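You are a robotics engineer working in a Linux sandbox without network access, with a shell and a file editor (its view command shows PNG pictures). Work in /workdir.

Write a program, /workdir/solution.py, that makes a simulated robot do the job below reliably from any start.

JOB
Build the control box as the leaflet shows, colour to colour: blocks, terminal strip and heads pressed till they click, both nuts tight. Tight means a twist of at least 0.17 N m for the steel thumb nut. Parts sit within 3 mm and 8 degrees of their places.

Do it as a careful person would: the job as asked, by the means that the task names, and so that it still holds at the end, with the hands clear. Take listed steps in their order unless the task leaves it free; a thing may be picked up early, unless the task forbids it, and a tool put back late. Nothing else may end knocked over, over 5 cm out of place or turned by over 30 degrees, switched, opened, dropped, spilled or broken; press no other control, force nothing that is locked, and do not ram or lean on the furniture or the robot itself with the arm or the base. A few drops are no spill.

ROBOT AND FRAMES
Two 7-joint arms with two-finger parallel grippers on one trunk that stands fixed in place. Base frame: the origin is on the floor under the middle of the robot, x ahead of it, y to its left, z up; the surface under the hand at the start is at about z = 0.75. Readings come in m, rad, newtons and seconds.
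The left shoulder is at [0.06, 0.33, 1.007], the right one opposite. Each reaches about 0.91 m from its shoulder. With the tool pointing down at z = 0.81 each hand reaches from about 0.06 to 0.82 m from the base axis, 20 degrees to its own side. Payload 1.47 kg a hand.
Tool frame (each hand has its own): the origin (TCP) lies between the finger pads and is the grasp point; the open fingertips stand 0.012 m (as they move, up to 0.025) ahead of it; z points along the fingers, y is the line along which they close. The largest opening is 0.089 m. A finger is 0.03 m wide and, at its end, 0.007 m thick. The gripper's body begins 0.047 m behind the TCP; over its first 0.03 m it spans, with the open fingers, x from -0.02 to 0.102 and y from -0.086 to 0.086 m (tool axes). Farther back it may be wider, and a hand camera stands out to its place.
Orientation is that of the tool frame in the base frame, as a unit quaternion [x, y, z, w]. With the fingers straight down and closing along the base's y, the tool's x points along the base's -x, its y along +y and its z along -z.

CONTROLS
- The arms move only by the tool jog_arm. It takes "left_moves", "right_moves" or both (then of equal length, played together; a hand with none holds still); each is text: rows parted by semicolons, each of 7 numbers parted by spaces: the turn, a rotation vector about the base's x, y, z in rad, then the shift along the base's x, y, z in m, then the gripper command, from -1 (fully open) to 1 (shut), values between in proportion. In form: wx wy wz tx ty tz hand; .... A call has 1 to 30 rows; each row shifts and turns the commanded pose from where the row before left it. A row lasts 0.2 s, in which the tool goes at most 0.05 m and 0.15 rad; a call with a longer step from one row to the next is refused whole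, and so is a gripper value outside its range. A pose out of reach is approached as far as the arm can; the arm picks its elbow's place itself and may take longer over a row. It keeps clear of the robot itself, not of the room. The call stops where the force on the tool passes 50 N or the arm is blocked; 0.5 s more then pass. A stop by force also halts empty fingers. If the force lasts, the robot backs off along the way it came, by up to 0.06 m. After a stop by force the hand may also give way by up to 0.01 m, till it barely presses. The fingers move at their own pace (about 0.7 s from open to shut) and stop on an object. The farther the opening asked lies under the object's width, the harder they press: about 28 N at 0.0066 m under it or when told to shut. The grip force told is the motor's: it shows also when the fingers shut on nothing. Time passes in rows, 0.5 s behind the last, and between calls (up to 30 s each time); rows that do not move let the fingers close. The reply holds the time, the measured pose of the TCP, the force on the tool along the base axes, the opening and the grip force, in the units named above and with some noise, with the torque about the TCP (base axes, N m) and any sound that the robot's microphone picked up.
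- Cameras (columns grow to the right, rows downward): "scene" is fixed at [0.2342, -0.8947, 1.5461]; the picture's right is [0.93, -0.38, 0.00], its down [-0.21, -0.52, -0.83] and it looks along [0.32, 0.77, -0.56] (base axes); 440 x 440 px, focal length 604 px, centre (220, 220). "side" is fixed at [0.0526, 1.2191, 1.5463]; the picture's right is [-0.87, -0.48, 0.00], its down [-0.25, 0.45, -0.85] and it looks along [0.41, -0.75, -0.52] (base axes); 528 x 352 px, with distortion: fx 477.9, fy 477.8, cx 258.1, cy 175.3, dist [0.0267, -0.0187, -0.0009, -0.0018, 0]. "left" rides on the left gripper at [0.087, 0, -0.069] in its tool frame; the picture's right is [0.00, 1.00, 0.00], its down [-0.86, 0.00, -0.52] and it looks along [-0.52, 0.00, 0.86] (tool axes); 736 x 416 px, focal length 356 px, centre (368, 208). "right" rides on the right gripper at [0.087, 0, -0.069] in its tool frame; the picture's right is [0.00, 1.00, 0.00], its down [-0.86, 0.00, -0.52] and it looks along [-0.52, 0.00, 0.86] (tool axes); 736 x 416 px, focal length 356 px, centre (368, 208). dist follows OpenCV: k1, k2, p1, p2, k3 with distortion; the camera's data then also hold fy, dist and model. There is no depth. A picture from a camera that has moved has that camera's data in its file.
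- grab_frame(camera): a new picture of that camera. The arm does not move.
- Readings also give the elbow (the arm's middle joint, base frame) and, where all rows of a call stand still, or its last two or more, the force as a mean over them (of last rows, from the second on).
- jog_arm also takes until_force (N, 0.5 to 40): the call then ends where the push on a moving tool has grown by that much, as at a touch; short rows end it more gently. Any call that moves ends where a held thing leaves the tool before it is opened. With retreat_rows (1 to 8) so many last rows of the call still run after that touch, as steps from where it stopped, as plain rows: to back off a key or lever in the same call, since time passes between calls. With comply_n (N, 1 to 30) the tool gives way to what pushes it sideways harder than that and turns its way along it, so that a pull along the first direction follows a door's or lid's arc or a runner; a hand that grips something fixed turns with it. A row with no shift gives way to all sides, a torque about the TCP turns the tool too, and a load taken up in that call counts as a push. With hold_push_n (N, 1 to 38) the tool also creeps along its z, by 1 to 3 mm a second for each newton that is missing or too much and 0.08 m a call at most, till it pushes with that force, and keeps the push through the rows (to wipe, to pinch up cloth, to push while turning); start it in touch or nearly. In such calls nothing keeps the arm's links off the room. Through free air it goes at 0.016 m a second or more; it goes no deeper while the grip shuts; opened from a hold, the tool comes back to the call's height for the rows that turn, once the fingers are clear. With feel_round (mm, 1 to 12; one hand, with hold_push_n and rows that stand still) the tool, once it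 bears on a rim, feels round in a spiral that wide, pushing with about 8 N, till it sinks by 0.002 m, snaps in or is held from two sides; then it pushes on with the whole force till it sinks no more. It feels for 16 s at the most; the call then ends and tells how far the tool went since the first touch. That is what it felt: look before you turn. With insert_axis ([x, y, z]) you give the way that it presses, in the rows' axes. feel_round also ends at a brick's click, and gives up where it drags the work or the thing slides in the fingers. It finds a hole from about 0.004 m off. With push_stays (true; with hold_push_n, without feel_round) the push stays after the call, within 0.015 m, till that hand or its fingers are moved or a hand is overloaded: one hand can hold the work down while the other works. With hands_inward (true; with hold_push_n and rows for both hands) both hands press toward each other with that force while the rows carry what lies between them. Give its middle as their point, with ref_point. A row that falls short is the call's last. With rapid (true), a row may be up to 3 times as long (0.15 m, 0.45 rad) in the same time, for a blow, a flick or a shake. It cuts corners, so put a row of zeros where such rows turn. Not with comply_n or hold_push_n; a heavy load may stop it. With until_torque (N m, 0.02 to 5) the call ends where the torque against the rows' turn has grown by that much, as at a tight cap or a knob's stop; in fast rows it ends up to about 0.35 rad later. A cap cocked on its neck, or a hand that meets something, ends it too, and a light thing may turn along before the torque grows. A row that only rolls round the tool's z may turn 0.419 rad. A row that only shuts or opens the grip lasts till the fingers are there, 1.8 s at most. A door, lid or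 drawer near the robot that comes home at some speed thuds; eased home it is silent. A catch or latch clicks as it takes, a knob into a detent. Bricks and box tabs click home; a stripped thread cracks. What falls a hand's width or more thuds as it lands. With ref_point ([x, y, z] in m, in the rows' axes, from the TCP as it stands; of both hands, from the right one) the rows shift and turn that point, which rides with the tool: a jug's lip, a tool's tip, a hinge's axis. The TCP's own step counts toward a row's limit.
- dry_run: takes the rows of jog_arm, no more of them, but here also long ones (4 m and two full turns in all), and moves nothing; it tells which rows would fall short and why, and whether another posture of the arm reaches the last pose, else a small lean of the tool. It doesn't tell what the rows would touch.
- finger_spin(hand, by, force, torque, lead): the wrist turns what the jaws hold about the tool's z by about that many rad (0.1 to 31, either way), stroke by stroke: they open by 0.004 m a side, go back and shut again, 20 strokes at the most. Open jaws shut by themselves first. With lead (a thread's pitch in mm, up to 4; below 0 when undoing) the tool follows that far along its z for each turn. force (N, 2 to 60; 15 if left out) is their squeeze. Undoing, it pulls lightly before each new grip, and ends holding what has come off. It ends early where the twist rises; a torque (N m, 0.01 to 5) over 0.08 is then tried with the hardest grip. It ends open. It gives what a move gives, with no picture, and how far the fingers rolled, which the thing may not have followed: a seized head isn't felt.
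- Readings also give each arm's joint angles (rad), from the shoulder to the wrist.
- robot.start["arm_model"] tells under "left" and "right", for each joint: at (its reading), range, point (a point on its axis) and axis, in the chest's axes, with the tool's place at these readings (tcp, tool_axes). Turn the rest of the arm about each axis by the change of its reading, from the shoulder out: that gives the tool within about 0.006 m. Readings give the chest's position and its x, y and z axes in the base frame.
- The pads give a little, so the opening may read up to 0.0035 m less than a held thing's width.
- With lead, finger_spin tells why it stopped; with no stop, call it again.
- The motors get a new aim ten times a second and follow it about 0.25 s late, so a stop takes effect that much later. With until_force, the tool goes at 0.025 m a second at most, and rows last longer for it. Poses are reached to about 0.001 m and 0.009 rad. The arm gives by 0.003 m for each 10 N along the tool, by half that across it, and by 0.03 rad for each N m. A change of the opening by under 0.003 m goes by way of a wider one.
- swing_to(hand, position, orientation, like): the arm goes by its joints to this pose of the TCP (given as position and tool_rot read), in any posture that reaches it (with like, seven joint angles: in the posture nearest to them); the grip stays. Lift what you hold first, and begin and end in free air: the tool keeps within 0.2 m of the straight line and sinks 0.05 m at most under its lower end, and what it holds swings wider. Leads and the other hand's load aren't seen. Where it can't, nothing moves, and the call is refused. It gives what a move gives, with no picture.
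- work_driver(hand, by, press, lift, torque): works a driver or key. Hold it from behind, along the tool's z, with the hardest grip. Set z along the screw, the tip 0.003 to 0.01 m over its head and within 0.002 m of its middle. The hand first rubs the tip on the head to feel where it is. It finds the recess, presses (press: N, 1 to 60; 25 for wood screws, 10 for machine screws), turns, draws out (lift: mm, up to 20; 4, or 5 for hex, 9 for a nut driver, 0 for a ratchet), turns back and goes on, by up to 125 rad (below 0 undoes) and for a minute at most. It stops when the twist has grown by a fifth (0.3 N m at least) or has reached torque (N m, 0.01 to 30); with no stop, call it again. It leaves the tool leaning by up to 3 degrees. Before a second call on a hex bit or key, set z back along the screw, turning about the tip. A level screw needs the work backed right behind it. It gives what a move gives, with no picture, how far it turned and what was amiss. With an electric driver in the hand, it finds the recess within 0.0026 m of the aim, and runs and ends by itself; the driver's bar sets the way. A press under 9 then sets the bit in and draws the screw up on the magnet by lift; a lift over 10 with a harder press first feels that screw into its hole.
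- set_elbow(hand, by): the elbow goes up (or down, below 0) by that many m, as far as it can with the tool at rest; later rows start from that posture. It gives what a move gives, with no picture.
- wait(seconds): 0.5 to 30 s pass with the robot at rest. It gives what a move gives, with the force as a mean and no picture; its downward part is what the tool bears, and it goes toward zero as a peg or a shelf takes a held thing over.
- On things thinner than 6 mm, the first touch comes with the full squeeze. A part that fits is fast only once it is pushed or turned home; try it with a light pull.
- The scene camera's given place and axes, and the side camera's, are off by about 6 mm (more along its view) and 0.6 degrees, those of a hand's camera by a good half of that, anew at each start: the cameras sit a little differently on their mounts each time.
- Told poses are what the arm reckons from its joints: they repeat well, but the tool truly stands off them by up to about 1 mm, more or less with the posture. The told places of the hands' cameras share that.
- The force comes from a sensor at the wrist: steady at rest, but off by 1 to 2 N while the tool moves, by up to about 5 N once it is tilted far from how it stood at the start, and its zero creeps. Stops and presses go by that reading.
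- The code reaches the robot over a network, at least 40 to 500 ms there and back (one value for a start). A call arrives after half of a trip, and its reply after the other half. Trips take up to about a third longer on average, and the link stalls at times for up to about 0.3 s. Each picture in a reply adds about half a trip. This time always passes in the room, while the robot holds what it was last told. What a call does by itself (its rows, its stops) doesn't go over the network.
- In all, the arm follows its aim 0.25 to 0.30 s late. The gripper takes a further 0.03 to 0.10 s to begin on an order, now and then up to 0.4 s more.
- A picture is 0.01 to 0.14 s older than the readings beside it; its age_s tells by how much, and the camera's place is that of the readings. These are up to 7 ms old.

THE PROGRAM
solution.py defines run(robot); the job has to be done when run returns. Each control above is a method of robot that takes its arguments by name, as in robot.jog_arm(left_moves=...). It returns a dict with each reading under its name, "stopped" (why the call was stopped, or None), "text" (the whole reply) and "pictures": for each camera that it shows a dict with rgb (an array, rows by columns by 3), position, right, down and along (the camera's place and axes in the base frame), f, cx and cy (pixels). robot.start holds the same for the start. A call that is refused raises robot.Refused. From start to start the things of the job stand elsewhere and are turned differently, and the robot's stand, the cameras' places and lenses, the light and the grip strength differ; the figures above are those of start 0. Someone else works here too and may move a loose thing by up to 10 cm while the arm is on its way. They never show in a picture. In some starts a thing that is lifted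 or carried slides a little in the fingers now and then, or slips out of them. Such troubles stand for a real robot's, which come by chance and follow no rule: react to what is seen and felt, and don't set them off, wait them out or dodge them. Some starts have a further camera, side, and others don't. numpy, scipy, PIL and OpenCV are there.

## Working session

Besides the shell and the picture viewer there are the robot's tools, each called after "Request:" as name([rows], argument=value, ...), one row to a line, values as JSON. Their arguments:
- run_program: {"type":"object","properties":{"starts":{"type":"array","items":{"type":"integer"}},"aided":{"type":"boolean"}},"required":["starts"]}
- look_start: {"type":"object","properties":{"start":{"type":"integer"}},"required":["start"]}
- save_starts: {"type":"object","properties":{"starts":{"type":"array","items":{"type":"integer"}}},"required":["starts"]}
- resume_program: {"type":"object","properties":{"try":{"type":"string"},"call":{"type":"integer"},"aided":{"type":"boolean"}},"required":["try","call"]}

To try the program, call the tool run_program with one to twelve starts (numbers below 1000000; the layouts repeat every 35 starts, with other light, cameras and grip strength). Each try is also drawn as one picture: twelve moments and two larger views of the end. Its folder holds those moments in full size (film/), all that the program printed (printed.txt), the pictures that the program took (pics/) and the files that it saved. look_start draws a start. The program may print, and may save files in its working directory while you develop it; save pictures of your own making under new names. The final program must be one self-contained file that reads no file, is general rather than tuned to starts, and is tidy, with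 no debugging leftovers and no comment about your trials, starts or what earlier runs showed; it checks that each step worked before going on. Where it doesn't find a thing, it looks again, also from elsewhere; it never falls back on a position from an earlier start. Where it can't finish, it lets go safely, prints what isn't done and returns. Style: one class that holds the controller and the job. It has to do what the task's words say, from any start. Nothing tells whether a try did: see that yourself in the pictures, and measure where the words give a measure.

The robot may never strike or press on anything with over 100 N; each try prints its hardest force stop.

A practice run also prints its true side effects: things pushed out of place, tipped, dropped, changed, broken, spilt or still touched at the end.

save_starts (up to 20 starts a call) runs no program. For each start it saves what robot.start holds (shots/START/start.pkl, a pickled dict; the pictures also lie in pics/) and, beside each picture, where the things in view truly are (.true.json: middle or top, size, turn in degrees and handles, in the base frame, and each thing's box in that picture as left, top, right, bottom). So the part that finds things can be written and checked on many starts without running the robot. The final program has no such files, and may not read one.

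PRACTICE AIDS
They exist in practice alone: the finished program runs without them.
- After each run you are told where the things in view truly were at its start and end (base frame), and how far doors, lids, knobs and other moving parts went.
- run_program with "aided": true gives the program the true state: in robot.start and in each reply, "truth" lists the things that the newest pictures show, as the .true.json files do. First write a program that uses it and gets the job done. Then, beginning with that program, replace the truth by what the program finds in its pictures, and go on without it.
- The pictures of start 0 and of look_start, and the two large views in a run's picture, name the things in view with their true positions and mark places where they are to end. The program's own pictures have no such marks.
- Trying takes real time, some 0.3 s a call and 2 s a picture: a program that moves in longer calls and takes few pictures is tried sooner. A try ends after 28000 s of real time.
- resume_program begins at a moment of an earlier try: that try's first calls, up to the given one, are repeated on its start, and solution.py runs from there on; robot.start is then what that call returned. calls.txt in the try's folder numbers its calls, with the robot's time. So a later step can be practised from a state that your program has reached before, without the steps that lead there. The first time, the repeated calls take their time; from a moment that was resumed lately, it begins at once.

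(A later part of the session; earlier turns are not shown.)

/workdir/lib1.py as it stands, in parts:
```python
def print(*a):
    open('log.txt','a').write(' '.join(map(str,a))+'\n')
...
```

View /tmp/a.png

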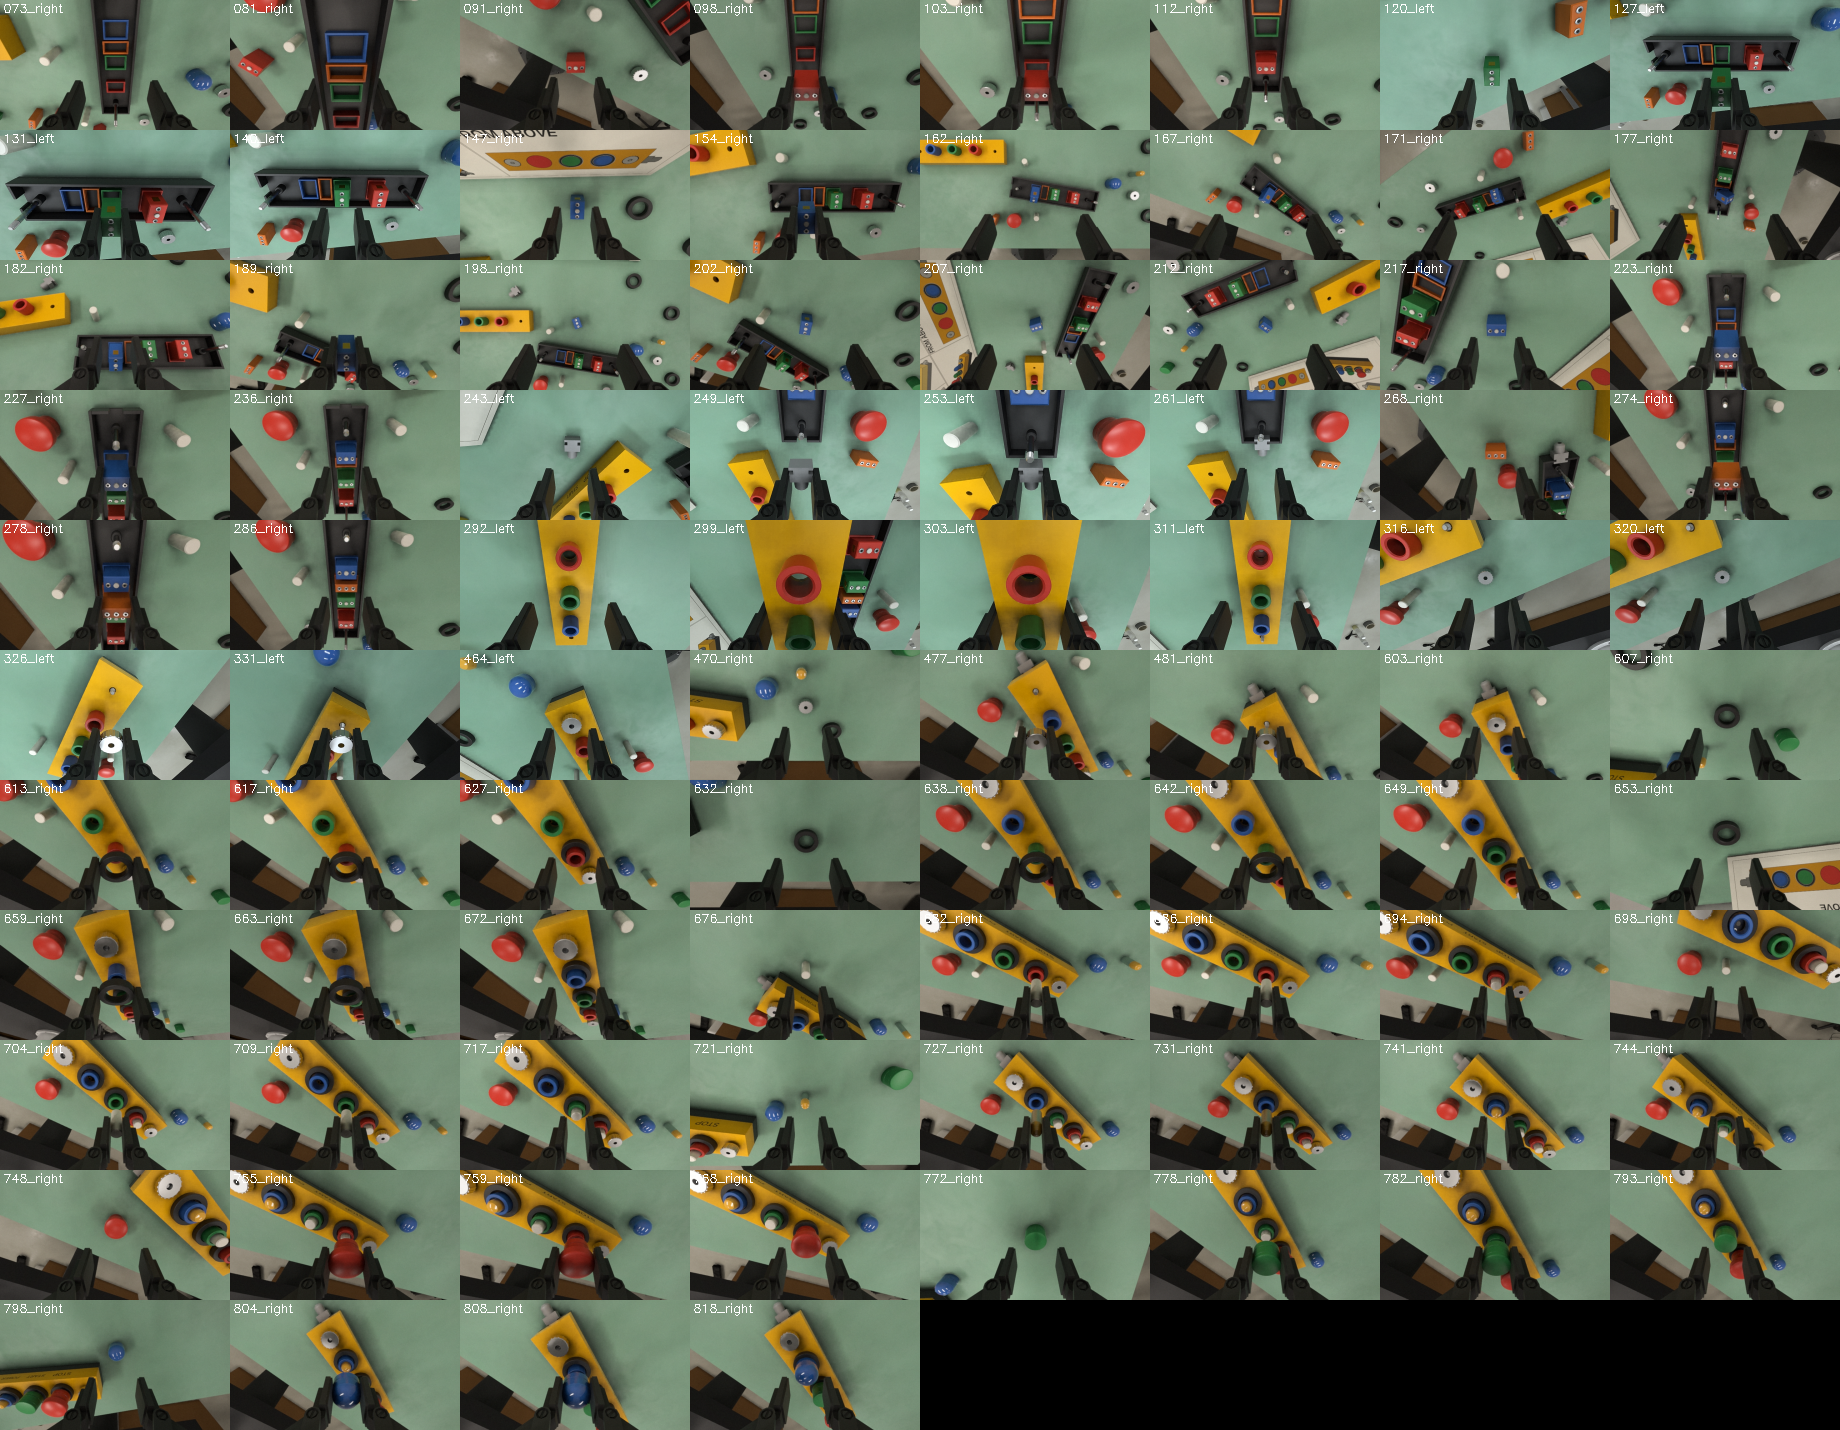

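View /tmp/b.png

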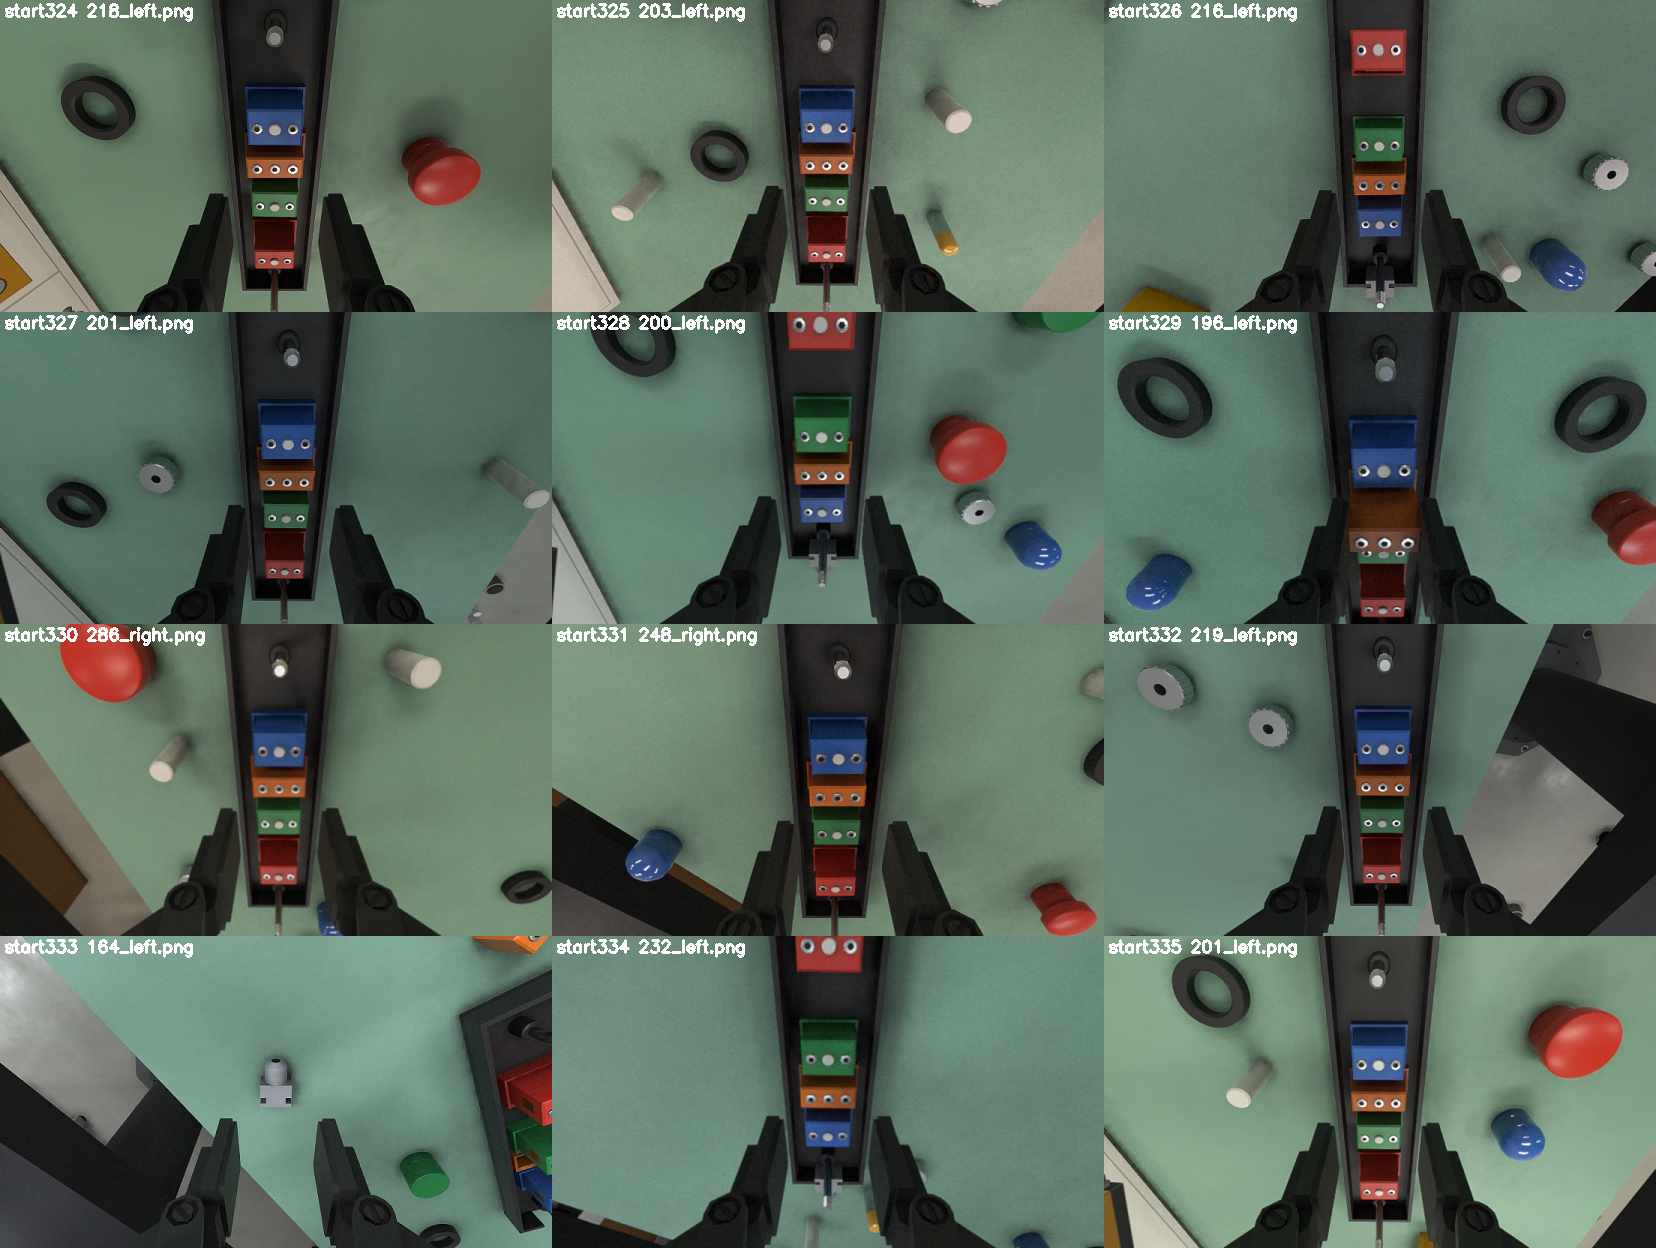

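```bash
cd /workdir && sed -n '150,200p' runs/054_start330/calls.txt | tr '\n' ';' | cut -c1-1800; echo; echo; sed -n '655,692p' runs/054_start330/calls.txt | tr '\n' ';'; echo; python - <<'EOF'
import cv2, numpy as np
ims=[]
for n in (189,198,202,731,741,744):
    a=cv2.resize(cv2.imread(f'/workdir/runs/054_start330/pics/{n}_right.png'),(552,312),interpolation=cv2.INTER_AREA); cv2.putText(a,str(n),(4,16),0,.55,(255,255,255),2); ims.append(a)
cv2.imwrite('/tmp/b.png',np.vstack([np.hstack(ims[:3]),np.hstack(ims[3:])]))
EOF
cmp solution.py runs/054_start330/solution.py && echo same; for d in runs/054_*; do echo -n "$(grep -c finger_spin $d/calls.txt) "; done; grep -n "^class " solution.py
```

```text
150 283.2 s jog_arm;151 284.4 s wait;152 284.6 s grab_frame;153 286.8 s jog_arm;154 289.2 s jog_arm;155 290.8 s jog_arm;156 295.1 s jog_arm;157 296.3 s wait;158 296.6 s grab_frame;159 299.4 s jog_arm;160 303.8 s jog_arm;161 306.2 s jog_arm;162 307.5 s jog_arm;163 309.6 s jog_arm;164 312.6 s jog_arm;165 313.8 s wait;166 314.0 s grab_frame;167 316.8 s jog_arm;168 319.6 s jog_arm;169 320.8 s wait;170 321.0 s grab_frame;171 323.3 s jog_arm;172 328.2 s jog_arm;173 329.4 s wait;174 329.6 s grab_frame;175 331.9 s jog_arm;176 338.7 s jog_arm;177 341.1 s jog_arm;178 342.3 s wait;179 342.5 s grab_frame;180 345.4 s jog_arm;181 348.6 s jog_arm;182 349.8 s wait;183 350.0 s grab_frame;184 352.6 s jog_arm;185 354.4 s jog_arm;186 355.8 s jog_arm;187 358.8 s jog_arm;188 360.1 s wait;189 360.2 s grab_frame;190 363.2 s jog_arm;191 364.6 s jog_arm;192 365.8 s wait;193 366.0 s grab_frame;194 367.8 s jog_arm;195 369.0 s jog_arm;196 370.2 s jog_arm;197 372.6 s jog_arm;198 373.9 s jog_arm;199 376.1 s jog_arm;200 377.3 s wait;


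655 1287.4 s jog_arm;656 1288.8 s jog_arm;657 1290.6 s jog_arm;658 1291.8 s wait;659 1292.0 s grab_frame;660 1294.0 s jog_arm;661 1297.4 s jog_arm;662 1298.7 s wait;663 1298.9 s grab_frame;664 1302.3 s jog_arm;665 1304.1 s jog_arm;666 1305.7 s jog_arm;667 1309.9 s jog_arm;668 1311.2 s wait;669 1311.4 s grab_frame;670 1314.3 s jog_arm;671 1315.4 s jog_arm;672 1316.7 s wait;673 1316.8 s grab_frame;674 1318.3 s jog_arm;675 1319.5 s jog_arm;676 1320.7 s jog_arm;677 1322.2 s jog_arm;678 1325.6 s jog_arm;679 1328.3 s jog_arm;680 1329.8 s jog_arm;681 1331.5 s jog_arm;682 1332.8 s wait;683 1333.0 s grab_frame;684 1335.2 s jog_arm;685 1336.5 s wait;686 1336.7 s grab_frame;687 1338.2 s jog_arm;688 1341.2 s jog_arm;689 1342.4 s wait;690 1342.7 s grab_frame;691 1346.9 s jog_arm;692 1348.7 s jog_arm;
same
17 15 16 20 16 17 23 18 19 16 15 15 977:class BoxBuilder:
```

View /tmp/b.png

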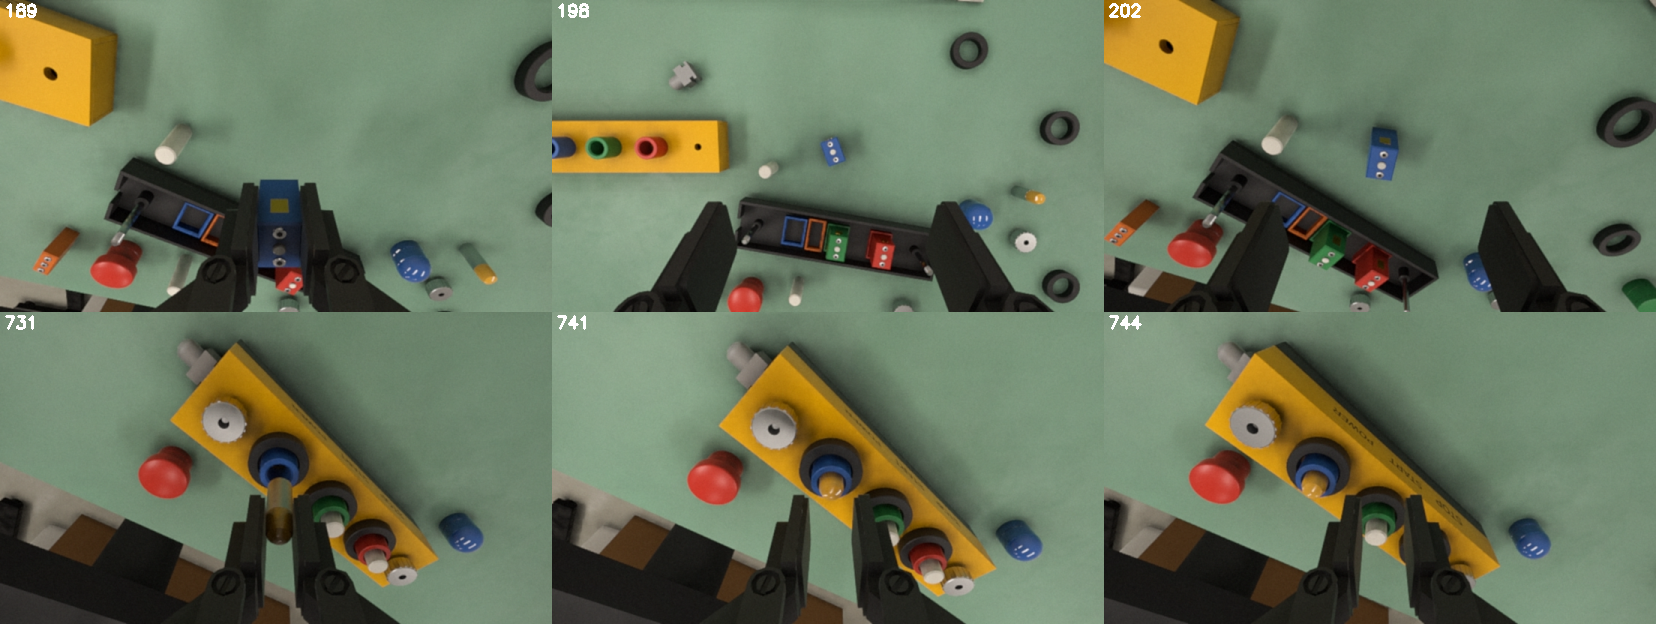

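```bash
cd /workdir && sed -n '118,136p' runs/054_start330/calls.txt | tr '\n' ';'; cat > solution.py <<'EOF'
def run(robot):
    print(robot.start.get("t"), robot.start.get("right_finger_gap"), robot.start.get("stopped"))
EOF
```

```text
118 207.3 s swing_to;119 208.5 s jog_arm;120 214.7 s jog_arm;121 215.8 s wait;122 216.1 s grab_frame;123 218.2 s jog_arm;124 219.9 s jog_arm;125 221.3 s jog_arm;126 224.9 s jog_arm;127 226.2 s wait;128 226.4 s grab_frame;129 229.1 s jog_arm;130 230.4 s jog_arm;131 231.3 s jog_arm;132 232.9 s jog_arm;133 235.7 s jog_arm;134 236.9 s wait;135 237.1 s grab_frame;136 240.6 s jog_arm;
```

Request:
resume_program(try="054_start330", call=131)

```text
start 330: the program ran to its end; ended at 231 s after 0 calls; force stops 0; side effects: box block blue is still touched; picture: runs/055_start330/film.png
truly, at the start (base frame, m): control box base middle [0.622, -0.083, 0.781], turned -1.0 degrees; cable gland middle [0.746, 0.115, 0.758], turned 124.0 degrees; control box cover middle [0.667, 0.188, 0.775], turned 90.0 degrees; button collar middle [0.776, -0.217, 0.755], turned 115.0 degrees; plunger middle [0.492, -0.016, 0.77], turned -22.0 degrees; button collar middle [0.686, -0.328, 0.755], turned -102.0 degrees; plunger middle [0.64, 0.014, 0.77], turned -59.0 degrees; button collar middle [0.489, -0.345, 0.755], turned -80.0 degrees; pilot lamp middle [0.61, -0.285, 0.77], turned -142.0 degrees; contact block middle [0.419, -0.037, 0.768], turned 34.0 degrees; contact block middle [0.474, 0.21, 0.768], turned -126.0 degrees; contact block middle [0.794, -0.116, 0.768], turned -96.0 degrees; terminal strip middle [0.479, 0.104, 0.766], turned 70.0 degrees; steel thumb nut middle [0.457, -0.148, 0.757], turned -147.0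 degrees; steel thumb nut middle [0.55, -0.291, 0.757], turned 53.0 degrees; stop mushroom middle [0.482, 0.045, 0.767], turned 112.0 degrees
truly, at the end (base frame, m): control box base middle [0.555, -0.064, 0.781], turned 80.0 degrees; cable gland middle [0.746, 0.115, 0.758], turned 124.0 degrees; control box cover middle [0.667, 0.188, 0.775], turned 90.0 degrees; button collar middle [0.776, -0.217, 0.755], turned 115.0 degrees; plunger middle [0.492, -0.016, 0.77], turned -22.0 degrees; button collar middle [0.686, -0.328, 0.755], turned -102.0 degrees; plunger middle [0.64, 0.014, 0.77], turned -59.0 degrees; button collar middle [0.489, -0.345, 0.755], turned -80.0 degrees; pilot lamp middle [0.61, -0.285, 0.77], turned -142.0 degrees; contact block middle [0.546, -0.116, 0.776], turned 81.0 degrees; contact block middle [0.555, -0.064, 0.776], turned -100.0 degrees; contact block middle [0.556, -0.011, 0.78], turned -100.0 degrees; terminal strip middle [0.479, 0.104, 0.766], turned 70.0 degrees; steel thumb nut middle [0.457, -0.148, 0.757], turned -147.0 degrees; steel thumb nut middle [0.55, -0.291, 0.757], turned 53.0 degrees; stop mushroom middle [0.482, 0.045, 0.767], turned 112.0 degrees
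231.3 0.0 stopped in row 1 (right hand): the held thing left the tool; the commanded pose is now the measured one
```

```bash
cd /workdir && cp dev/solution_054.py solution.py && cmp solution.py runs/054_start335/solution.py && python -m py_compile solution.py && echo restored && wc -l solution.py && tail -24 solution.py
```

```text
restored
1822 solution.py
                reason = setback
                print(f"Trying again, as {reason}.")
        raise RuntimeError(reason)

    def build(self):
        """Follows the leaflet. Whatever stops it, the hand lets go and is taken clear."""
        try:
            self.take_stock()
            self.persist(self.place_base)
            while self.open_steps():
                self.persist(self.fit_part, *self.open_steps()[0])
            print("The control box is built.")
        except Exception as reason:
            print(f"Stopped, as {reason}. Not done: {', '.join(kind.name for kind, _ in self.open_steps())}.")
        try:
            if self.held:
                self.unload()
            self.park()
        except (RuntimeError, self.robot.Refused) as reason:
            print(f"The hand could not be taken clear: {reason}.")


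def run(robot):
    BoxBuilder(robot).build()
```

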